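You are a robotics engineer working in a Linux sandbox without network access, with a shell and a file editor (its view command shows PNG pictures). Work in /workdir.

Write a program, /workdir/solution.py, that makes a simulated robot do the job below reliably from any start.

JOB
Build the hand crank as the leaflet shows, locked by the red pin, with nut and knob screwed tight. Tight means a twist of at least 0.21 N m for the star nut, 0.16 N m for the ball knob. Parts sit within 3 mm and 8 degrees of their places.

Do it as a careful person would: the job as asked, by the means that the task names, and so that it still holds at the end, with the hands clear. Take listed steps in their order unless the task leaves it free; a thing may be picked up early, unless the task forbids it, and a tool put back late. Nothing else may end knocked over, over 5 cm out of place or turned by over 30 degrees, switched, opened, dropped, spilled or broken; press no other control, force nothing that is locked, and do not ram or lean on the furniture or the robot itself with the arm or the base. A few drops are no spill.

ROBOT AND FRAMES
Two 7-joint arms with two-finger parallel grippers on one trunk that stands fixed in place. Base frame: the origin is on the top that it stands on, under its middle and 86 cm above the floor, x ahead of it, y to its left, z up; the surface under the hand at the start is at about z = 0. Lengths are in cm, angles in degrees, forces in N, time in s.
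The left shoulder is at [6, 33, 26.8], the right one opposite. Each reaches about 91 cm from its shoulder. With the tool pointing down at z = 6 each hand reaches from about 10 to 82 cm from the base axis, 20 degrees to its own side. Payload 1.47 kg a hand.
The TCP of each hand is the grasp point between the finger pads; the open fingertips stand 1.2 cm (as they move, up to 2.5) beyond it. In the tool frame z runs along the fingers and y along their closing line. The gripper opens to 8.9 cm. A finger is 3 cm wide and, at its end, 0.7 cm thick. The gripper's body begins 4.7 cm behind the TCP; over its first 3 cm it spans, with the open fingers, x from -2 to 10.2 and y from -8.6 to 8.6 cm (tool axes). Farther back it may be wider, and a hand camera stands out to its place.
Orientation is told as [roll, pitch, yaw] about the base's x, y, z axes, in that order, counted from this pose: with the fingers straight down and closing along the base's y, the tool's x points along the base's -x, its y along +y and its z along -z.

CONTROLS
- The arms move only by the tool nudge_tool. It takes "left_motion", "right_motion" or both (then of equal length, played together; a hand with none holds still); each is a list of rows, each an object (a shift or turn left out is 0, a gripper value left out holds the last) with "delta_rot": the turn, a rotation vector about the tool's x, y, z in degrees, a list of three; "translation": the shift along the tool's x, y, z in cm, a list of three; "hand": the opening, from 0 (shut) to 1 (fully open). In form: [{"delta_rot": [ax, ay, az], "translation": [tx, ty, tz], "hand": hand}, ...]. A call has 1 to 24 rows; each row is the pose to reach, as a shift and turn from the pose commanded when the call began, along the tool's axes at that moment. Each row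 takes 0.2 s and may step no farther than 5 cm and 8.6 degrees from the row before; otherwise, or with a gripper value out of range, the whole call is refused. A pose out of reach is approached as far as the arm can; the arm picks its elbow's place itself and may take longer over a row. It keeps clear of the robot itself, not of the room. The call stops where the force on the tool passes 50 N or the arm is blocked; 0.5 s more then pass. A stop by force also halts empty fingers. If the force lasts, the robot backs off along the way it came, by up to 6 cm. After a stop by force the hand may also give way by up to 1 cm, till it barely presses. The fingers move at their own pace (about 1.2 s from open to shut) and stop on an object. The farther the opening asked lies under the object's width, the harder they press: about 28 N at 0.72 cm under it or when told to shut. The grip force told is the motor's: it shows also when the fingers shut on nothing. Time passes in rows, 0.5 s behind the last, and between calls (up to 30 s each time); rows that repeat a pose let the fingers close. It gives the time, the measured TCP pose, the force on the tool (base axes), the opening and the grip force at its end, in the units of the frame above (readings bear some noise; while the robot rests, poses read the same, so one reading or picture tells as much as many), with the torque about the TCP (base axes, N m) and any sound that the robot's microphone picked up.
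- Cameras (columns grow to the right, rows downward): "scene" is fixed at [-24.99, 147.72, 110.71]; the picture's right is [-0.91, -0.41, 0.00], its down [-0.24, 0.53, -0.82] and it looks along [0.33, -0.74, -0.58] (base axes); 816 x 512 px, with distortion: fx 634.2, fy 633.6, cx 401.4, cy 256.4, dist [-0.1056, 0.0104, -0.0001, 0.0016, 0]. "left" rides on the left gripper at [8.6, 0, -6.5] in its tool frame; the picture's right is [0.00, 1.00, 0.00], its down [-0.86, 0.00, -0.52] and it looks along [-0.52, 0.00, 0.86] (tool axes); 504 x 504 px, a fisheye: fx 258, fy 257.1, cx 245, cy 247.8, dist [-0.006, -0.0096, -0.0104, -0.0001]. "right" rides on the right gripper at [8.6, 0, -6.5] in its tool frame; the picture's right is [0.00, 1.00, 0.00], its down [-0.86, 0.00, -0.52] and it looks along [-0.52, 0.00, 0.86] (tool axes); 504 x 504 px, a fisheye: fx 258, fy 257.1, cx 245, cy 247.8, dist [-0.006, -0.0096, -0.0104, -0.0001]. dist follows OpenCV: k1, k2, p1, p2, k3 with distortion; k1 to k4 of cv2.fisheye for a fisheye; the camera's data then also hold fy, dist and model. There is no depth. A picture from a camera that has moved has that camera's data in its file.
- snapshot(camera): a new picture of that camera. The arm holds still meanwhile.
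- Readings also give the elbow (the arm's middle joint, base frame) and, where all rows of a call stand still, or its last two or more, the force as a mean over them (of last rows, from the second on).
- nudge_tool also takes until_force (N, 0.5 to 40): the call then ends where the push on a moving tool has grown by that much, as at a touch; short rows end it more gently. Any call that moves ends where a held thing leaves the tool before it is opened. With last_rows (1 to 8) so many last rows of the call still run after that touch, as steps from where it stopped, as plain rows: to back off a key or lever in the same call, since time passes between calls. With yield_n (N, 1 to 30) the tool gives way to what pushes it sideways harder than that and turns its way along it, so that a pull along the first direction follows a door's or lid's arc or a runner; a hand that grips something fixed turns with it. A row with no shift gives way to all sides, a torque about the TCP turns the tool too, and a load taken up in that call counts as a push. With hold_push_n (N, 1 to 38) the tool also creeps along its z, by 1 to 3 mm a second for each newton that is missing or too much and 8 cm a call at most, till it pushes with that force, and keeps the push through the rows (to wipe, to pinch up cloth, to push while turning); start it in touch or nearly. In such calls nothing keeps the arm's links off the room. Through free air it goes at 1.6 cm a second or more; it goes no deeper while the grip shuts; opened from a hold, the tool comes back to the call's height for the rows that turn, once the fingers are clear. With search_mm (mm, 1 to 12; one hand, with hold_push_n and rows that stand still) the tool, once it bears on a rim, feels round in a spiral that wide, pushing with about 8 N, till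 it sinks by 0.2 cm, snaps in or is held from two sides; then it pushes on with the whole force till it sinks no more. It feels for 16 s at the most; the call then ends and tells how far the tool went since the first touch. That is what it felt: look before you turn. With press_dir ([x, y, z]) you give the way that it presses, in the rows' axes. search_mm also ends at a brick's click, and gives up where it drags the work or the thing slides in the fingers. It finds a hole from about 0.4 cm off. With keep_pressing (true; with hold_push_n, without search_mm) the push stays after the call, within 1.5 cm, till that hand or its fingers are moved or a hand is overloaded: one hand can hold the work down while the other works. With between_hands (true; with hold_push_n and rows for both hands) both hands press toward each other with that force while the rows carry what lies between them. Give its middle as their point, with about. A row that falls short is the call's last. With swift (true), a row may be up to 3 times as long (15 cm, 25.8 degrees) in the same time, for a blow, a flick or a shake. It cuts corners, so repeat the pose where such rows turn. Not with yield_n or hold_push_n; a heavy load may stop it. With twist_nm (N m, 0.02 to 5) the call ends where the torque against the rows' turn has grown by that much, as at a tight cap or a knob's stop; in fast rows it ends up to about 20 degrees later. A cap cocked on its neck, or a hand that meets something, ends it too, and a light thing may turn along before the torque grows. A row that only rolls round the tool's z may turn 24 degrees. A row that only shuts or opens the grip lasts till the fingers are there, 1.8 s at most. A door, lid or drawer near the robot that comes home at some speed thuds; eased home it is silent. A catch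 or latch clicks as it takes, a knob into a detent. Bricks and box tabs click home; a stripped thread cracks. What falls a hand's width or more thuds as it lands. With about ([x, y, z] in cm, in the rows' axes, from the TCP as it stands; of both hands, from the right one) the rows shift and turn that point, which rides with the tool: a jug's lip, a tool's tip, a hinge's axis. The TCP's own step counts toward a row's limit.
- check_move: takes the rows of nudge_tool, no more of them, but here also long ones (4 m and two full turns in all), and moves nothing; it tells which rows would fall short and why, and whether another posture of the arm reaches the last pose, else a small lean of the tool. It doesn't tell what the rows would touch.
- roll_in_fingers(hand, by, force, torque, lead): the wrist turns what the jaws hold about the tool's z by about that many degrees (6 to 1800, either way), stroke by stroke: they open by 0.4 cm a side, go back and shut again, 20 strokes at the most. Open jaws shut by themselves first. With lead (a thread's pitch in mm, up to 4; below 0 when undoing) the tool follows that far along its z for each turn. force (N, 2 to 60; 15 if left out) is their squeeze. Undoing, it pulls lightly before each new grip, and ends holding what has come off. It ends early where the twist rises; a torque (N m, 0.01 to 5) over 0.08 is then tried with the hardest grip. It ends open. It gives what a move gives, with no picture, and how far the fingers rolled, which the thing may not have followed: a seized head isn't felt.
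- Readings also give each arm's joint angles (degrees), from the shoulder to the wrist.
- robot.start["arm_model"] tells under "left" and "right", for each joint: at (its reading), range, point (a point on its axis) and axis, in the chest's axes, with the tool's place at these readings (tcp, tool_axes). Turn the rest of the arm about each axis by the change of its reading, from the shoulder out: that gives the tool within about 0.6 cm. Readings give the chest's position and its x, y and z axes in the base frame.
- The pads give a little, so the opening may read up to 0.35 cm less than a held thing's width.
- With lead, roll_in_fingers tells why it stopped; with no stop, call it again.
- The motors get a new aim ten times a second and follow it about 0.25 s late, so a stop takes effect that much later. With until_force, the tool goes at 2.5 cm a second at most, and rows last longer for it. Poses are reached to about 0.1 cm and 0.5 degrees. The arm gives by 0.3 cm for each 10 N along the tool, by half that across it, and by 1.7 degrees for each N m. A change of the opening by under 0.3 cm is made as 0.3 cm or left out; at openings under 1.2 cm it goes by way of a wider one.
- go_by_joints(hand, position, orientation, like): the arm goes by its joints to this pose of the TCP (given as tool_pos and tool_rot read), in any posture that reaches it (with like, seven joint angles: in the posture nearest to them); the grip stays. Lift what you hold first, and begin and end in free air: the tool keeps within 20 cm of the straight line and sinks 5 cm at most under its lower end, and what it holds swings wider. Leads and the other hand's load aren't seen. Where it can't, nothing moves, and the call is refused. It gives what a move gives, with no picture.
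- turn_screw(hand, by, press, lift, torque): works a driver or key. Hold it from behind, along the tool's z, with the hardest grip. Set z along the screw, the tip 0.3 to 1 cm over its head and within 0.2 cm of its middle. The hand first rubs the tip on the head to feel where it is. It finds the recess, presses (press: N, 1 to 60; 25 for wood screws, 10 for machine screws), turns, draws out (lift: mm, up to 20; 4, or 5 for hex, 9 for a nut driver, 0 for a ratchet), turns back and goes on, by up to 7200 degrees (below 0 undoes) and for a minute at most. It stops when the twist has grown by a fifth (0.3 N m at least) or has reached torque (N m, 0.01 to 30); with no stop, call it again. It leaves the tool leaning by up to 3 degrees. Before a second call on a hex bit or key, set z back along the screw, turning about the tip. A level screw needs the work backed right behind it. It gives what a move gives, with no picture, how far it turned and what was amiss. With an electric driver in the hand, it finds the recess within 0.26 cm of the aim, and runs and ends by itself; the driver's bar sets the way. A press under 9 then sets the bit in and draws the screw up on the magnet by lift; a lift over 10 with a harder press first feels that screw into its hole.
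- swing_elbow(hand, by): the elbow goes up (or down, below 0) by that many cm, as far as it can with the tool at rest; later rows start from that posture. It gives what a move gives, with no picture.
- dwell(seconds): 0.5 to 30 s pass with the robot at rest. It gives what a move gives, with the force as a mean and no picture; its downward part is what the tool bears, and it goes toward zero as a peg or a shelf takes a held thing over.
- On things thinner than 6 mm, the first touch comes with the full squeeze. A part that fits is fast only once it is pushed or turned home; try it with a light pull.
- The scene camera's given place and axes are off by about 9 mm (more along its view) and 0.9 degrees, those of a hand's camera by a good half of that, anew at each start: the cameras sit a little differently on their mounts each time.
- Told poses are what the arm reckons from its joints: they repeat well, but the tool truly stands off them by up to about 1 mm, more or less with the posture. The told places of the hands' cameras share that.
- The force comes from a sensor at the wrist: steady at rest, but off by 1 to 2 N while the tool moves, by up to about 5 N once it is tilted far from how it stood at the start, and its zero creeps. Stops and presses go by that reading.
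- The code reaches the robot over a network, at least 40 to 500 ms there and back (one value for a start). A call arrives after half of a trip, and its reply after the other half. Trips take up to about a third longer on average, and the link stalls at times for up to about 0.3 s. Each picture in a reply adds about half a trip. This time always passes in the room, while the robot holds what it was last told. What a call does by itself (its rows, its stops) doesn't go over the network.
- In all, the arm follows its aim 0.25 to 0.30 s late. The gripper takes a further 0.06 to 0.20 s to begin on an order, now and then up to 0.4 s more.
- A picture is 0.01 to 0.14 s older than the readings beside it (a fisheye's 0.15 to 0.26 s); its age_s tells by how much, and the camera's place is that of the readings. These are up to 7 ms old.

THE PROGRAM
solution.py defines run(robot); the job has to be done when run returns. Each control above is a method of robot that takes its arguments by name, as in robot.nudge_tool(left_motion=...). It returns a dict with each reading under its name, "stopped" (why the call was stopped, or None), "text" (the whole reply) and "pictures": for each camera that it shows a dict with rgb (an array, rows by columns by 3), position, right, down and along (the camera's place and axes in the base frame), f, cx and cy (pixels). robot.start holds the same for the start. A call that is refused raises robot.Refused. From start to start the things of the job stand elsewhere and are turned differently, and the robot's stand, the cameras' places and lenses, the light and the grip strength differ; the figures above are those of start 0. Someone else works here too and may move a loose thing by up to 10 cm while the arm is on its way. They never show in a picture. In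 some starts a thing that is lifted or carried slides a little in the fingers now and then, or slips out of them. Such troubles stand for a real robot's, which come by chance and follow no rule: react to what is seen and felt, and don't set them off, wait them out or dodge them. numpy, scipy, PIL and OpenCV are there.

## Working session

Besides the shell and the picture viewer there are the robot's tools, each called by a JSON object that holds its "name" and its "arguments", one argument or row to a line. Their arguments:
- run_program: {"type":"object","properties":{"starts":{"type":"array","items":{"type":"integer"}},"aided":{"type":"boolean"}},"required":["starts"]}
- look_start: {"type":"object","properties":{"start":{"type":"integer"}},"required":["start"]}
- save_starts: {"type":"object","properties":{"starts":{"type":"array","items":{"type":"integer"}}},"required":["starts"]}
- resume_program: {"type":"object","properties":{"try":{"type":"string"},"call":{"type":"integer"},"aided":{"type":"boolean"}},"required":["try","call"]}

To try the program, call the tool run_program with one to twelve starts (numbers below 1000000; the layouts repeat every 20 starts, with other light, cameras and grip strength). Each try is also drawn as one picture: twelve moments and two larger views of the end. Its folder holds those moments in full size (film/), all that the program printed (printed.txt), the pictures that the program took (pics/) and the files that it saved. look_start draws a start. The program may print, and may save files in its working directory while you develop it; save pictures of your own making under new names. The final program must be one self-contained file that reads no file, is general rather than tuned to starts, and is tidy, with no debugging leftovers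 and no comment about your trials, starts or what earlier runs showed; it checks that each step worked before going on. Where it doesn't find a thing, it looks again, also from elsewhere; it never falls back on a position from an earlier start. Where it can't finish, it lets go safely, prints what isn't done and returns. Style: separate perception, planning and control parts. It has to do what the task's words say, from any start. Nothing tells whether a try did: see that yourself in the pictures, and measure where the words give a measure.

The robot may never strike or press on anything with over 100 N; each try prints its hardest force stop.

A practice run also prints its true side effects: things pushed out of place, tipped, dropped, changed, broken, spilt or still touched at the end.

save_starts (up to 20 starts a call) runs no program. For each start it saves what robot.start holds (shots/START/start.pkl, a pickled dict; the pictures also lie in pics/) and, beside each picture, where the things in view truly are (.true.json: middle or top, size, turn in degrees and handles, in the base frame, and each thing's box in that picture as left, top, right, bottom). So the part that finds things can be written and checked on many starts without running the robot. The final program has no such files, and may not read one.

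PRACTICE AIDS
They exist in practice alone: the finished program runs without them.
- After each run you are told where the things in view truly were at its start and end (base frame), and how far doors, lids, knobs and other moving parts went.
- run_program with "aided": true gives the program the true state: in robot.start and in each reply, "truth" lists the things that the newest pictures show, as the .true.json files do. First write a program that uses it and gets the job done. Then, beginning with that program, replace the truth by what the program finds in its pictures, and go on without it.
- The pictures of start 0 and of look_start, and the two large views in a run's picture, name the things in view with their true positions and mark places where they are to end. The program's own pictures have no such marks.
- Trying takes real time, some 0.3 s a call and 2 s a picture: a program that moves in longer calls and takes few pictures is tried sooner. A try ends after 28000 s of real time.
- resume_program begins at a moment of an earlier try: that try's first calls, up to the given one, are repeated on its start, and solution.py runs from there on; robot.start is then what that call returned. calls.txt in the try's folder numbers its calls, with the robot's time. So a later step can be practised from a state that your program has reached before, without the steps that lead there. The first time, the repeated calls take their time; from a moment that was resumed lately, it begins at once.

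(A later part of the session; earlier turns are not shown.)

View /workdir/v/a.png

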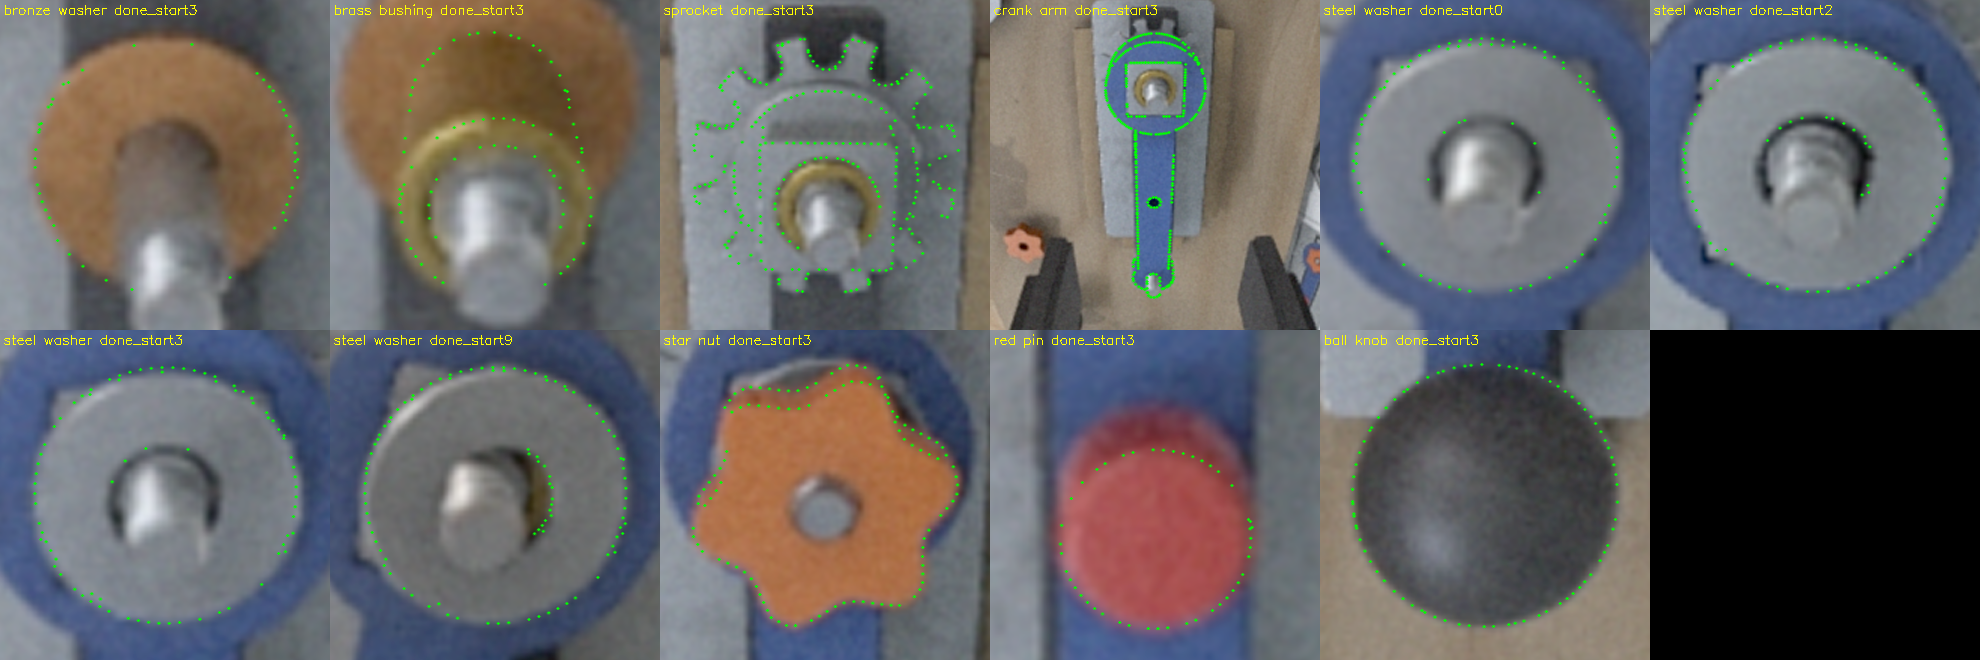

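```bash
cd /workdir/dev; ls -la . src; cat src/a_head.py src/b_parts.py
```

```text
.:
total 120
drwxr-xr-x 3 agent agent 4096 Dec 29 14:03 .
drwxr-xr-x 9 agent agent 4096 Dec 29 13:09 ..
-rw-r--r-- 1 agent agent 2630 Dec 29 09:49 ba.py
-rw-r--r-- 1 agent agent  176 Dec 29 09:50 c7.npy
-rw-r--r-- 1 agent agent  278 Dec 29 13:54 cal_027_start7.pkl
-rw-r--r-- 1 agent agent  278 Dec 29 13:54 cal_028_start0.pkl
-rw-r--r-- 1 agent agent  278 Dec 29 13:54 cal_028_start2.pkl
-rw-r--r-- 1 agent agent  278 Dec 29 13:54 cal_028_start3.pkl
-rw-r--r-- 1 agent agent  278 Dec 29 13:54 cal_028_start9.pkl
-rw-r--r-- 1 agent agent  466 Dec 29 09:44 e1.py
-rw-r--r-- 1 agent agent  750 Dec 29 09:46 e2.py
-rw-r--r-- 1 agent agent 1859 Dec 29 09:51 e3.py
-rw-r--r-- 1 agent agent 1529 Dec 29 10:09 e4.py
-rw-r--r-- 1 agent agent  227 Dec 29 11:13 e5.py
-rw-r--r-- 1 agent agent 1288 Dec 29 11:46 e6.py
-rw-r--r-- 1 agent agent  649 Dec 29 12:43 e7.py
-rw-r--r-- 1 agent agent 5125 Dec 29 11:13 lib0.py
-rw-r--r-- 1 agent agent 1539 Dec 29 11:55 lib1.py
-rw-r--r-- 1 agent agent 1176 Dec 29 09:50 meas.py
-rw-r--r-- 1 agent agent 2274 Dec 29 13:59 pl.py
-rw-r--r-- 1 agent agent  321 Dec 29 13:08 rl.py
drwxr-xr-x 2 agent agent 4096 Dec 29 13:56 src
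-rw-r--r-- 1 agent agent  841 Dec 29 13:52 t1.py
-rw-r--r-- 1 agent agent 2227 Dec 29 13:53 t2.py
-rw-r--r-- 1 agent agent 1699 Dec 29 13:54 t3.py
-rw-r--r-- 1 agent agent  682 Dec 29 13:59 t4.py
-rw-r--r-- 1 agent agent 1249 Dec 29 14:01 t5.py
-rw-r--r-- 1 agent agent 1412 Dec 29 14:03 t6.py
-rw-r--r-- 1 agent agent 1159 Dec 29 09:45 vw.py

src:
total 72
drwxr-xr-x 2 agent agent  4096 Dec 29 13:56 .
drwxr-xr-x 3 agent agent  4096 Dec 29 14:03 ..
-rw-r--r-- 1 agent agent  2567 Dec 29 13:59 a_head.py
-rw-r--r-- 1 agent agent 11467 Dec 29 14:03 b_parts.py
-rw-r--r-- 1 agent agent 16902 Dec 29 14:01 c_perception.py
-rw-r--r-- 1 agent agent  2900 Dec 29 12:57 d_planning.py
-rw-r--r-- 1 agent agent  9563 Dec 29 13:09 e_control.py
-rw-r--r-- 1 agent agent  7433 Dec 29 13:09 x_aided.py
-rw-r--r-- 1 agent agent  1122 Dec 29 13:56 x_probe.py
"""Builds the hand crank on its mount with the left arm.

Lengths are in cm, angles in degrees, forces in N and torques in N m.
"""
import functools
import itertools
import math
from dataclasses import dataclass

import cv2
import numpy as np
from scipy.optimize import least_squares
from scipy.spatial.transform import Rotation


class Trouble(Exception):
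    """A step did not work; the message says how."""


# =============================================================================
# Geometry
# =============================================================================

EX, EY, UP = np.eye(3)


def turn(vector):
    """The rotation matrix of a rotation vector in degrees."""
    return Rotation.from_rotvec(np.asarray(vector, float), degrees=True).as_matrix()


def turn_vector(matrix):
    return Rotation.from_matrix(matrix).as_rotvec(degrees=True)


def unit(vectors):
    vectors = np.asarray(vectors, float)
    return vectors / (np.linalg.norm(vectors, axis=-1, keepdims=True) + 1e-12)


def flat(vector):
    return np.array([vector[0], vector[1], 0.0])


def bearing(vector):
    return math.degrees(math.atan2(vector[1], vector[0]))


def wrap(angle, period=360.0):
    return (angle + period / 2) % period - period / 2


def angle_between(a, b):
    return math.degrees(math.acos(np.clip(unit(a) @ unit(b), -1, 1)))


def align(a, b):
    """The smallest rotation that takes direction a to direction b."""
    return turn(unit(np.cross(a, b)) * angle_between(a, b))


class Pose:
    """A place p with axes R (as columns)."""

    def __init__(self, p=(0, 0, 0), R=np.eye(3)):
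        self.p, self.R = np.array(p, float), np.array(R, float)

    @staticmethod
    def upright(p, yaw=0.0):
        return Pose(p, turn(UP * yaw))

    def __matmul__(self, other):
        return Pose(self.p + self.R @ other.p, self.R @ other.R)

    def inverse(self):
        return Pose(-self.R.T @ self.p, self.R.T)

    def at(self, points):
        return np.asarray(points, float) @ self.R.T + self.p

    def shifted(self, offset):
        return Pose(self.p + offset, self.R)

    def at_height(self, z):
        return Pose([self.p[0], self.p[1], z], self.R)

    def turned(self, vector, pivot=None):
        pivot = self.p if pivot is None else pivot
        return Pose(pivot + turn(vector) @ (self.p - pivot), turn(vector) @ self.R)

    @property
    def axis(self):
        return self.R[:, 2]

    @property
    def yaw(self):
        return bearing(self.R[:, 0])

    @property
    def tilt(self):
        return angle_between(self.axis, UP)


# =============================================================================
# The kit. A part's frame lies at the middle of its foot, with z up its bore.
# The x axis of the mount points from the spindle to the red hole, and that of
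# the crank arm from the hub to the stud.
# =============================================================================

BOARD_THICKNESS = 3.3
BAR_TOP, SHOULDER_TOP, SPINDLE_TOP = 3.3, 7.65, 9.6     # over the mount's foot
PIN_RADIUS, STUD_RADIUS = 6.5, 12.5                     # from the spindle
SPROCKET_SHOULDER, ARM_TOP, STUD_TOP = 1.9, 1.2, 2.5    # over the part's foot
SHANK = 5.15
THREAD_PITCH = 0.125

BORE, MAIN, METAL, DARK = range(4)                      # what a layer of a solid is made of


def rosette(radii, count, x=0.0):
    """An outline that runs through the radii count times round."""
    radii = np.tile(radii, count)
    angles = np.linspace(0, 2 * np.pi, len(radii), endpoint=False)
    return np.stack([x + radii * np.cos(angles), radii * np.sin(angles)], 1)


def disc(radius, x=0.0):
    return rosette([radius], 72, x)


def oblong(first, last, width, corner=0.05):
    rim = disc(corner)
    return rim + np.where(rim >= 0, [last - corner, width / 2 - corner], [first + corner, corner - width / 2])


class Solid:
    """A shape built of upright layers (outline, bottom, top, stuff) and at most one ball (height, radius).

    It is kept as voxels, as samples of its sharp edges and as samples of its curved walls.
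    """

    CELL, SPACING, PROBE, BEVEL = 0.06, 0.12, 0.11, 0.03

    def __init__(self, *layers, ball=None):
        body = layers + tuple(self._slices(*ball) if ball else ())
        corners = np.vstack([np.c_[outline, np.full(len(outline), z)] for outline, *zs, _ in body for z in zs])
        self.low = corners.min(0) - 0.3
        self.cells = np.zeros(((corners.max(0) + 0.3 - self.low) / self.CELL).astype(int), np.uint8)
        for outline, bottom, top, stuff in body:
            mask = np.zeros(self.cells.shape[:2], np.uint8)
            cv2.fillPoly(mask, [np.int32(((outline - self.low[:2]) / self.CELL - 0.5)[:, ::-1] * 16)], 1, shift=4)
            first, last = np.round((np.array([bottom, top]) - self.low[2]) / self.CELL).astype(int)
            self.cells[mask > 0, first:last] = stuff
        levels = sorted({z for _, *zs, _ in layers for z in zs})
        self.edges = np.vstack([self._edges(layer, z) for layer in layers for z in levels
                                if layer[1] <= z <= layer[2]])
        walls = [self._wall(layer) for layer in layers] + ([self._dome(*ball)] if ball else [])
        self.walls = np.vstack([wall[np.abs(wall[:, 1]).max(1) < 1 - 1e-9] for wall in walls])
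        self.cores = {stuff: (np.random.default_rng(0).choice(np.argwhere(self.cells == stuff), 60) + 0.5)
                      * self.CELL + self.low for stuff in {layer[3] for layer in layers} - {BORE}}
        self.bulk = {stuff: math.sqrt((self.cells == stuff).sum()) for stuff in self.cores}
        self.centre = (np.argwhere(self.cells == MAIN).mean(0) + 0.5) * self.CELL + self.low
        outside = np.vstack([rows[:, 0] for rows in [self.edges] + walls])
        self.skin = outside[np.unique(np.round(outside / 0.4), axis=0, return_index=True)[1]]
        self.reach = np.linalg.norm(self.skin - self.centre, axis=1).max()

    def stuff(self, points):
        index = np.clip(((points - self.low) / self.CELL).astype(int), 0, np.array(self.cells.shape) - 1)
        return self.cells[index[..., 0], index[..., 1], index[..., 2]]

    def _slices(self, height, radius):
        for z in np.arange(self.CELL / 2 - radius, radius, self.CELL):
            yield disc(math.sqrt(radius ** 2 - z ** 2)), height + z - self.CELL / 2, height + z + self.CELL / 2, MAIN

    def _trace(self, layer, z, spacing):
        """Evenly spaced points of a layer's outline, with their tangents and outward normals."""
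        loop = np.vstack([layer[0], layer[0][:1]])
        run = np.r_[0, np.cumsum(np.linalg.norm(np.diff(loop, axis=0), axis=1))]
        count = max(int(run[-1] / spacing), 60)
        marks = (np.arange(count) + 0.3) * run[-1] / count
        points, ahead, behind = (np.stack([np.interp(marks + lead, run, column, period=run[-1]) for column in loop.T]
                                          + [np.full(len(marks), z)], 1) for lead in (0, 0.04, -0.04))
        tangents = unit(ahead - behind)
        return points, tangents, np.cross(tangents, UP) * (-1 if layer[3] == BORE else 1)

    def _edges(self, layer, z):
        """Rows of (point, tangent, way out) where the solid has a convex edge or changes its colour."""
        points, tangents, normals = self._trace(layer, z, self.SPACING)
        ways = np.array([side * normals + lift * UP for side in (-1, 1) for lift in (-1, 1)])
        around = self.stuff(points + ways * self.PROBE)
        filled = (around != BORE).sum(0)
        mixed = around.max(0) != np.where(around == BORE, 255, around).min(0)
        keep = ((filled == 1) & (around[:2].max(0) != BORE)) | (mixed & (filled > 1) & (filled < 4))
        out = unit((ways * (around == BORE)[..., None]).sum(0))
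        return np.stack([points - out * self.BEVEL * (filled == 1)[:, None], tangents, out], 1)[keep]

    def _wall(self, layer):
        """Rows of (point, normal) on the open sides of a layer."""
        points, _, normals = self._trace(layer, 0.0, self.SPACING * 0.8)
        heights = np.arange(layer[1] + 0.1, layer[2] - 0.05, self.SPACING * 1.5)
        points, normals = np.vstack([points + UP * z for z in heights]), np.tile(normals, (len(heights), 1))
        keep = ((self.stuff(points + normals * self.PROBE) == BORE)
                & (self.stuff(points - normals * self.PROBE) != BORE))
        return np.stack([points, normals], 1)[keep]

    def _dome(self, height, radius):
        index = np.arange(1500)
        z, angle = 1 - (index + 0.5) / 750, index * 2.39996
        normals = np.stack([np.sqrt(1 - z * z) * np.cos(angle), np.sqrt(1 - z * z) * np.sin(angle), z], 1)
        points = UP * height + normals * radius
        return np.stack([points, normals], 1)[self.stuff(points + normals * self.PROBE) == BORE]

    def contours(self, eye):
        """Rows of (point, tangent, way out) of the edges and outlines that an eye may see."""
        points, normals = self.walls[:, 0], self.walls[:, 1]
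        sight = unit(points - eye)
        limb = np.abs((sight * normals).sum(1)) < 0.06
        limbs = np.stack([points, unit(np.cross(normals, sight)), normals], 1)[limb]
        return np.vstack([self.edges, limbs])


def tube(outer, inner, height):
    return Solid((disc(outer), 0, height, MAIN), (disc(inner), 0, height, BORE))


def peg(radius, top):
    """The stepped peg on which a washer lies."""
    return Solid((disc(0.95), -0.8, 0, MAIN), (disc(radius), 0, top, MAIN))


@dataclass(frozen=True, eq=False)
class Part:
    name: str
    solid: Solid
    colour: str
    spot: tuple             # x, z and radius of its biggest patch of that colour
    width: float = 0.0      # between the fingers
    grip: float = 0.0       # height at which it is gripped
    depth: float = 0.0      # how far the fingertips reach past that
    period: float = 0.0     # it looks and grips the same after this turn; 0 if it is round
    fallen: tuple = ()      # (roll, pitch) at which it may lie after a fall
    stand: Solid = None     # what holds it on the board at first, in its own frame
    raised: float = 0.0     # how far that holds it over the board
    twist: float = 0.0      # torque that it is screwed to


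MOUNT = Part(
    "mount",
    Solid((oblong(-3.5, 13.5, 7.0, 0.6), 0, 0.8, METAL), (oblong(-3.0, 13.0, 2.5), 0.8, BAR_TOP, DARK),
          (disc(0.6), BAR_TOP, SHOULDER_TOP, METAL), (disc(0.4), SHOULDER_TOP, SPINDLE_TOP, METAL),
          (disc(0.85, PIN_RADIUS), BAR_TOP - 0.3, BAR_TOP, MAIN), (disc(0.35, PIN_RADIUS), 1.2, BAR_TOP, BORE)),
    "red", (PIN_RADIUS, BAR_TOP, 0.85), period=360.0,
    stand=Solid((oblong(-4.6, 14.6, 9.2), 0, 0.6, MAIN), (oblong(-3.7, 13.7, 7.4), 0, 0.6, BORE)))
BRONZE = Part("bronze washer", tube(1.7, 0.63, 0.4), "bronze", (0, 0.3, 1.7),
              width=3.4, grip=0.2, depth=0.4, stand=peg(0.5, 0.4), raised=0.8)
BUSHING = Part("brass bushing", tube(0.9, 0.6, 3.8), "brass", (0, 1.9, 1.2),
               width=1.8, grip=2.7, depth=0.7, fallen=((0, 90),))
SPROCKET = Part(
    "sprocket",
    Solid((disc(1.8), 0, SPROCKET_SHOULDER, MAIN),
          (rosette([2.05, 2.06, 2.08, 2.13, 2.2, 2.35] + [2.72] * 9 + [2.35, 2.2, 2.13, 2.08, 2.06], 12),
           0.85, 1.15, MAIN),
          (oblong(-1.2, 1.2, 2.4, 0.1), SPROCKET_SHOULDER, 3.7, MAIN), (disc(0.9), 0, 3.7, BORE)),
    "grey", (0, 1.5, 2.3), width=2.4, grip=2.8, depth=0.7, period=90.0, fallen=((0, 47), (0, 120), (0, 180)))
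ARM = Part(
    "crank arm",
    Solid((oblong(0, STUD_RADIUS, 1.9), 0, ARM_TOP, MAIN), (disc(2.18), 0, 1.75, MAIN),
          (disc(1.3, STUD_RADIUS), 0, ARM_TOP, MAIN), (disc(0.4, STUD_RADIUS), ARM_TOP, STUD_TOP, METAL),
          (oblong(-1.23, 1.23, 2.46), 0, 1.75, BORE), (disc(0.325, PIN_RADIUS), 0, ARM_TOP, BORE)),
    "blue", (0, 0.9, 2.2), width=4.4, grip=0.9, depth=0.75, period=360.0, fallen=((90, 4), (-90, 4), (180, -3)))
STEEL = Part("steel washer", tube(1.5, 0.625, 0.3), "grey", (0, 0.2, 1.5),
             width=3.0, grip=0.15, depth=0.27, stand=peg(0.5, 0.4), raised=0.8)
NUT = Part(
    "star nut",
    Solid((disc(0.9), 0, 0.6, MAIN), (rosette([1.7, 1.66, 1.5, 1.38, 1.33, 1.38, 1.5, 1.66], 6), 0.6, 1.6, MAIN),
          (disc(0.42), 0, 1.6, BORE)),
    "orange", (0, 1.1, 1.5), width=3.12, grip=1.1, depth=0.7, period=60.0,
    fallen=((0, 42), (0, 90), (0, 180)), twist=0.34)
PIN = Part("red pin", Solid((disc(0.3), 0, SHANK, METAL), (disc(0.88), SHANK, 6.75, MAIN)), "red", (0, 6.0, 0.95),
           width=1.8, grip=6.0, depth=0.6, fallen=((0, 85), (0, 180)),
           stand=Solid((oblong(-1.1, 1.1, 2.2), -0.2, 4.8, MAIN), (disc(0.4), 0, 4.8, BORE)), raised=0.2)
KNOB = Part("ball knob", Solid((disc(1.1), 0, 1.0, MAIN), (disc(0.42), 0, 0.4, BORE), ball=(2.25, 1.9)),
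            "black", (0, 2.25, 1.9), width=3.8, grip=2.25, depth=1.25, fallen=((0, 64), (0, 110)), twist=0.27)

LEAFLET_ORDER = (BRONZE, BUSHING, SPROCKET, ARM, STEEL, NUT, PIN, KNOB)


# The gripper, in the tool's frame.

FULL_GAP = 8.9


def finger_length(gap):
    """How far the fingertips stand beyond the TCP at this opening."""
    return math.sqrt(5.5 ** 2 - (gap / 2 - 0.9) ** 2) - 3.0


def box_distance(points, low, high):
    beyond = np.maximum(np.subtract(low, points), np.subtract(points, high))
    return np.linalg.norm(np.maximum(beyond, 0), axis=-1) + np.minimum(beyond.max(-1), 0)


def finger_distance(points, gap):
    """How far points lie from the fingers, which grow wider and thicker towards the palm."""
    x, y, back = np.abs(points[..., 0]), np.abs(points[..., 1]) - gap / 2, finger_length(gap) - points[..., 2]
    half_width, thickness = np.clip(0.9 + 0.25 * back, 0.9, 1.7), np.clip(0.3 + 0.55 * back, 0.7, 4.4)
    beyond = np.stack([x - half_width, np.maximum(-y, (y - thickness) * 0.88), np.maximum(-back, back - 11)], -1)
    return np.linalg.norm(np.maximum(beyond, 0), axis=-1) + np.minimum(beyond.max(-1), 0)


def palm_distance(points):
    return box_distance(points, [-3.7, -6.0, -30.0], [3.7, 6.0, -4.7])


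def camera_distance(points):
    return box_distance(points, [0.0, -2.5, -12.0], [10.4, 2.5, -4.7])
```

```bash
cd /workdir/dev; cat src/c_perception.py
```

```text
# =============================================================================
# Perception
# =============================================================================

# Each colour is a stroke in the plane of log(red / green) and log(blue / green), counted from the
# colour of the wood: its two ends, its width, and the range of its log brightness.
COLOURS = {
    "blue": ((-0.62, 0.76), (-0.33, 0.55), 0.16, (-2.0, 1.0)),
    "grey": ((-0.26, 0.29), (-0.15, 0.17), 0.08, (-0.8, 2.0)),
    "black": ((-0.22, 0.28), (-0.08, 0.05), 0.12, (-4.0, -0.45)),
    "red": ((0.35, 0.2), (0.9, 0.05), 0.16, (-2.0, 1.0)),
    "orange": ((0.28, -0.03), (0.55, -0.75), 0.1, (-2.0, 1.0)),
    "bronze": ((0.15, -0.19), (0.28, -0.42), 0.07, (-0.8, 1.0)),
    "brass": ((0.01, -0.29), (0.15, -1.1), 0.12, (-2.0, 1.5)),
}


class View:
    """A picture of the hand's fisheye camera, with the hand's pose and opening at that time."""

    def __init__(self, picture, tool, gap):
        self.rgb, self.tool, self.gap = picture["rgb"], tool, gap
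        self.told = Pose(picture["position"], np.stack([picture["right"], picture["down"], picture["along"]], 1))
        self.camera = self.told
        self.focal, self.middle = np.array([picture["f"], picture["fy"]]), np.array([picture["cx"], picture["cy"]])
        self.bulge = np.r_[picture["dist"][3::-1], 1.0]
        light = self.rgb.astype(np.float32)
        self.tone = cv2.GaussianBlur(light / np.median(light[100:300, 130:370]), (0, 0), 0.6)
        logs = np.log(cv2.GaussianBlur(light, (0, 0), 1.0) + 4)
        logs -= np.median(logs[60:280, 130:370].reshape(-1, 3), 0)
        self.hue, self.brightness = logs[..., ::2] - logs[..., 1:2], logs.mean(-1)
        self.likenesses = {}

    def likeness(self, colour):
        """How much each pixel looks like the colour, from 0 to 1."""
        if colour not in self.likenesses:
            first, last, width, (darkest, brightest) = COLOURS[colour]
            stroke, hue = np.subtract(last, first), self.hue - first
            off = np.linalg.norm(hue - np.clip(hue @ stroke / (stroke @ stroke), 0, 1)[..., None] * stroke, axis=-1)
            lit = np.clip(np.minimum(self.brightness - darkest, brightest - self.brightness) / 0.3 + 0.5, 0, 1)
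            self.likenesses[colour] = np.float32(np.clip(2 - off / width / 0.75, 0, 1) * lit)
        return self.likenesses[colour]

    def unhidden(self):
        """1 in the pixels that show the room, 0 in those that show the hand or nothing."""
        pixels = np.stack(np.meshgrid(*(np.arange(2, size, 4) for size in self.rgb.shape[1::-1])), -1)
        seen = self.shows(self.camera.at(self.rays(pixels.reshape(-1, 2)) * 30)).reshape(pixels.shape[:2])
        return cv2.resize(cv2.erode(np.float32(seen), np.ones((3, 3))), self.rgb.shape[1::-1])

    def project(self, points):
        local = (points - self.camera.p) @ self.camera.R
        radius = np.hypot(local[..., 0], local[..., 1]) + 1e-9
        angle = np.minimum(np.arctan2(radius, local[..., 2]), 1.3)
        return self.middle + self.focal * local[..., :2] * (angle * np.polyval(self.bulge, angle ** 2) / radius)[..., None]

    def rays(self, pixels):
        """Unit rays through the pixels, in the camera's own axes."""
        plane = (pixels - self.middle) / self.focal
        bent = angle = np.linalg.norm(plane, axis=-1, keepdims=True) + 1e-9
        for _ in range(6):
            angle = bent / np.polyval(self.bulge, angle ** 2)
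        return np.concatenate([plane / bent * np.sin(angle), np.cos(angle)], -1)

    def sample(self, image, pixels):
        """The image at an array of pixels."""
        rows = pixels.reshape(-1, pixels.shape[-2], 2).astype(np.float32)
        return cv2.remap(image, rows, None, cv2.INTER_LINEAR).reshape(pixels.shape[:-1] + image.shape[2:])

    def shows(self, points, things=()):
        """Which points lie in the picture, hidden neither by the hand nor by things (solid, pose)."""
        pixels = self.project(points)
        seen = ((np.linalg.norm(pixels - self.middle, axis=1) < 260) & (pixels.min(1) > 6)
                & (pixels < np.array(self.rgb.shape[1::-1]) - 7).all(1))
        tool = self.tool.inverse()
        eye, ends = tool.at(self.camera.p), tool.at(points)
        lengths = np.linalg.norm(ends - eye, axis=1)
        path = eye + unit(ends - eye)[:, None] * np.minimum(np.arange(4, 15, 0.35), lengths[:, None])[..., None]
        seen &= (np.minimum(finger_distance(path, self.gap), palm_distance(path)) > 0).all(1)
        back = unit(self.camera.p - points)
        for solid, pose in things:
            offset = pose.at(solid.centre) - points
            near = np.flatnonzero(seen & (np.linalg.norm(np.cross(offset, back), axis=1) < solid.reach))
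            middle = (offset[near] * back[near]).sum(1, keepdims=True)
            steps = np.maximum(middle + np.arange(-solid.reach, solid.reach, 0.2), 0.05)
            path = pose.inverse().at(points[near, None] + back[near, None] * steps[..., None])
            seen[near] = (solid.stuff(path) == BORE).all(1)
        return seen


def calibrate(views, height):
    """The pose of the camera in its told frame, from surface marks seen at different turns of the hand.

    Turns about the upright tool can't tell how high the camera sits; that is left to a touch.
    """
    sift, matcher, marks, pairs = cv2.SIFT_create(contrastThreshold=0.008), cv2.BFMatcher(), [], []
    span = np.arange(-26, 26, 1 / 12)
    for view in views:
        under = (view.camera.p + view.tool.p)[:2] / 2
        ground = np.stack([*np.meshgrid(span + under[0], span + under[1]), np.full((len(span),) * 2, height)], -1)
        plan = cv2.cvtColor(view.sample(view.rgb, view.project(ground)), cv2.COLOR_RGB2GRAY)
        keys, traits = sift.detectAndCompute(plan, None)
        spots = np.c_[np.array([key.pt for key in keys]) / 12 + span[0] + under, np.full(len(keys), height)]
        clear = view.shows(spots)
        marks.append((spots[clear], traits[clear], view.rays(view.project(spots[clear]))))
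    for (i, a), (j, b) in itertools.combinations(enumerate(marks), 2):
        for best, second in matcher.knnMatch(a[1], b[1], k=2):
            if (best.distance < 0.7 * second.distance
                    and np.linalg.norm(a[0][best.queryIdx] - b[0][best.trainIdx]) < 4):
                pairs.append([i, j, *a[2][best.queryIdx], *b[2][best.trainIdx]])
    if len(pairs) < 60:
        raise Trouble("too few marks were seen to calibrate the hand camera")
    pairs = np.array(pairs)
    first, second = pairs[:, :2].T.astype(int)

    pixels_per_cm = views[0].focal[0] / np.mean([view.told.p[2] - height for view in views])

    level = (views[0].told.R.T @ views[0].tool.R)[:, :2]

    def misses(x):
        cameras = [view.told @ Pose(level @ x[:2], turn(x[2:])) for view in views]
        places, axes = np.array([c.p for c in cameras]), np.array([c.R for c in cameras])
        a = np.einsum("nij,nj->ni", axes[first], pairs[:, 2:5])
        b = np.einsum("nij,nj->ni", axes[second], pairs[:, 5:8])
        apart = ((places[second] - places[first]) * unit(np.cross(a, b))).sum(1)
        return np.r_[apart * pixels_per_cm, x / 0.5]

    x = least_squares(misses, np.zeros(5), loss="cauchy", f_scale=0.7).x
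    return Pose(level @ x[:2], turn(x[2:]))


class Outline:
    """A solid's visible edges in some views, matched to the edges in the pictures."""

    CLEAR_EDGE = 0.09       # change of tone per pixel that counts as a full edge

    def __init__(self, solid, pose, views, others=()):
        self.solid, self.samples = solid, []
        for view in views:
            rows = solid.contours(pose.inverse().at(view.camera.p))
            rows = rows[np.unique(view.project(pose.at(rows[:, 0])) // 2 @ [1, 1000], return_index=True)[1]]
            rows = rows[view.shows(pose.at(rows[:, 0] + 0.14 * rows[:, 2]), [(solid, pose), *others])]
            if len(rows) >= 12:
                self.samples.append((view, rows[:, 0], rows[:, 1]))

    def displaced(self, pose, change):
        """The pose shifted, and turned about the solid's centre, in its own axes."""
        centre, spin = self.solid.centre, turn(change[3:])
        return pose @ Pose(change[:3] + centre - spin @ centre, spin)

    def profiles(self, pose, reach):
        """Edge strength across each sample in half pixels, and how the sample moves with the pose."""
        offsets = np.arange(-reach - 0.5, reach + 0.6, 0.5)
        strengths, motions = [], []
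        for view, points, tangents in self.samples:
            pixels = view.project(pose.at(points))
            along = unit(view.project(pose.at(points + 0.02 * tangents)) - pixels)
            across = along[:, ::-1] * [1, -1]
            lines = pixels[:, None] + across[:, None] * offsets[:, None]
            tone = sum(view.sample(view.tone, lines + along[:, None] * side) for side in (-1, 0, 1)) / 3
            slope = (tone[:, 2:] - tone[:, :-2]) / (tone.mean((1, 2), keepdims=True) + 0.25)
            grey = slope.mean(-1, keepdims=True)
            strengths.append(np.sqrt(grey[..., 0] ** 2 + 2 * ((slope - grey) ** 2).sum(-1)))
            motions.append(np.stack([((view.project(self.displaced(pose, step).at(points)) - pixels) * across).sum(1)
                                     for step in np.eye(6) * 0.01], 1) / 0.01)
        return offsets[1:-1], np.vstack(strengths), np.vstack(motions)

    def slide(self, pose, spread):
        """The best of many poses within the spread."""
        offsets, strength, motion = self.profiles(pose, 14)
        gain = cv2.GaussianBlur(np.minimum(strength / self.CLEAR_EDGE, 1), (9, 1), 1.8)
        gain -= gain.mean(1, keepdims=True)
        pick = slice(None, None, len(gain) // 400 + 1)
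        gain, motion = gain[pick], motion[pick]
        random, best = np.random.default_rng(0), np.zeros(6)
        for scale in (1.0, 0.4):
            trials = best + random.normal(size=(1200, 6)) * spread * scale * random.random((1200, 1)) ** 0.3
            trials[0] = best
            columns = np.clip(np.round((trials @ motion.T - offsets[0]) * 2).astype(int), 0, len(offsets) - 1)
            merit = gain[np.arange(len(gain)), columns].mean(1)
            best = trials[np.argmax(merit - 0.008 * ((trials / (spread + 1e-9)) ** 2).sum(1))]
        return self.displaced(pose, best)

    def snap(self, pose, start, spread, width):
        """One least-squares step towards the edges within about width pixels, held to start by the spread."""
        offsets, strength, motion = self.profiles(pose, 4)
        inner = strength[:, 1:-1]
        peaks = (inner >= strength[:, :-2]) & (inner > strength[:, 2:])
        merit = peaks * np.sqrt(inner / self.CLEAR_EDGE) * np.exp(-0.5 * (offsets[1:-1] / width) ** 2)
        rows, column = np.arange(len(merit)), merit.argmax(1)
        left, top, right = (strength[rows, column + step] for step in range(3))
        misses = offsets[column + 1] + np.clip(0.25 * (right - left) / (2 * top - left - right + 1e-9), -0.25, 0.25)
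        weights = np.minimum(top / self.CLEAR_EDGE, 1) ** 2 * (merit[rows, column] > 0)
        centre = self.solid.centre
        drift = np.r_[(pose.at(centre) - start.at(centre)) @ pose.R, turn_vector(start.R.T @ pose.R)]
        stiffness, change = 1 / (spread + 1e-4) ** 2, np.zeros(6)
        for _ in range(4):
            weighted = motion.T * weights / (1 + ((misses - motion @ change) / (0.5 * width)) ** 2) * 0.5
            change = np.linalg.solve(weighted @ motion + np.diag(stiffness), weighted @ misses - stiffness * drift)
        return self.displaced(pose, change)

    def match(self, pose):
        """How well the edges are there, from 0 to 1: strong, and stronger than what lies beside them."""
        offsets, strength, _ = self.profiles(pose, 4)
        strength = np.minimum(strength / self.CLEAR_EDGE, 1.5)
        on = strength[:, np.abs(offsets) <= 0.5].max(1)
        return float(np.clip(on - np.percentile(strength, 40, axis=1), 0, 0.6).mean() / 0.6)


def fit(solid, start, views, spread, others=()):
    """The pose near start whose edges match the pictures best, and that match.

    The spread tells how far it may shift along and turn about its own x, y and z.
    """
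    spread, pose = np.array(spread, float), start
    outline = Outline(solid, pose, views, others)
    if not outline.samples:
        return start, 0.0
    pose = outline.slide(pose, spread)
    outline = Outline(solid, pose, views, others)
    if not outline.samples:
        return start, 0.0
    for width in (2.5, 2.0, 1.5, 1.2, 1.0):
        pose = outline.snap(pose, start, spread, width)
    return pose, outline.match(pose)


def colour_match(part, poses, views, stuffs=(MAIN,)):
    """For each pose, the share of the part that has the right colour in the pictures."""
    shares = []
    for stuff in stuffs:
        colour = {MAIN: part.colour, METAL: "grey", DARK: "black"}[stuff]
        points = np.array([pose.at(part.solid.cores[stuff]) for pose in poses])
        right = seen = 0.0
        for view in views:
            pixels = view.project(points)
            unhidden = view.sample(view.unhidden, pixels)
            right, seen = right + (view.sample(view.likeness(colour), pixels) * unhidden).sum(1), seen + unhidden.sum(1)
        shares.append(right / (seen + 5))
    return np.average(shares, 0, [part.solid.bulk[stuff] for stuff in stuffs])


def colour_spots(part, views, low, high, count):
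    """The places in a box at which several views show a patch of the part's colour and size."""
    grid = np.stack(np.meshgrid(*(np.arange(a, b, 0.5) for a, b in zip(low, high)), indexing="ij"), -1)
    votes = voters = 0.0
    for view in views:
        pixels, ranges = view.project(grid), np.linalg.norm(grid - view.camera.p, axis=-1)
        likeness, sizes = view.likeness(part.colour) * view.unhidden, view.focal[0] * part.spot[2] / ranges
        weight, patch = view.sample(view.unhidden, pixels) * np.minimum(30 / ranges, 1) ** 2, 0.0
        for size in 4 * 1.5 ** np.arange(7):
            share = np.maximum(1 - np.abs(np.log(sizes / size)) / math.log(1.5), 0)
            if share.any():
                inner, outer = (cv2.GaussianBlur(likeness, (0, 0), size * scale) for scale in (0.6, 1.4))
                patch = patch + share * view.sample(inner - outer, pixels)
        votes, voters = votes + weight * patch, voters + weight
    merit, spots = votes / (voters + 1.0), []
    while len(spots) < count and merit.max() > 0.04:
        spots.append(grid.reshape(-1, 3)[merit.argmax()])
        merit[np.linalg.norm((grid - spots[-1]) * [1, 1, 0.4], axis=-1) < 2.0] = 0
    return spots


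def attitudes(part, fallen):
    """The turns at which the part may stand, or lie after a fall."""
    if not fallen:
        return [turn(UP * yaw) for yaw in np.arange(0, part.period or 1, 10)]
    spins = np.arange(0, part.period, 15) if 0 < part.period < 360 else [0]
    return [turn(UP * yaw) @ turn(EY * pitch) @ turn(EX * roll) @ turn(UP * spin)
            for roll, pitch in part.fallen for yaw in np.arange(0, 360, 15) for spin in spins]


def judge(part, pose, edges, views, board):
    """How sure it is that the part lies so: by its edges, its colour and the board under it."""
    sunk = board - pose.at(part.solid.skin)[:, 2].min()
    return edges * min(colour_match(part, [pose], views)[0] / 0.45, 1) * (0.7 if 0.2 < sunk < 1.5 else 1)


def find(part, views, low, high, board, others=(), fallen=False):
    """The part's likeliest pose within a box, and how sure that is."""
    best, turns = (None, 0.0), attitudes(part, fallen)
    spot = np.array([part.spot[0], 0, part.spot[1]])
    for place in colour_spots(part, views, low, high, 4):
        near = sorted((view for view in views if view.shows(place[None])[0]),
                      key=lambda view: np.linalg.norm(view.camera.p - place))[:4]
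        if len(near) < 2:
            continue
        poses = [Pose(place - axes @ spot, axes) for axes in turns]
        ranking = np.argsort(-colour_match(part, poses, near, list(part.solid.cores)))
        for index in ranking[:20 if fallen else 3]:
            lean = 10.0 if fallen else 5.0 * (part is not MOUNT)
            pose, _ = fit(part.solid, poses[index], near, [0.4, 0.4, 0.4, lean, lean, 8.0 * bool(part.period)], others)
            pose, edges = fit(part.solid, pose, near, [0.2, 0.2, 0.2, lean, lean, 4.0 * bool(part.period)],
                              [*others, *standing(part, pose, board)])
            best = max(best, (pose, judge(part, pose, edges, near, board)), key=lambda found: found[1])
    return best


def standing(part, pose, board):
    """The part's stand as a list of (solid, pose), if it is posed as on that."""
    on_stand = part.raised and pose.tilt < 8 and abs(pose.p[2] - board - part.raised) < 0.35
    return [(part.stand, pose)] if on_stand else []
```

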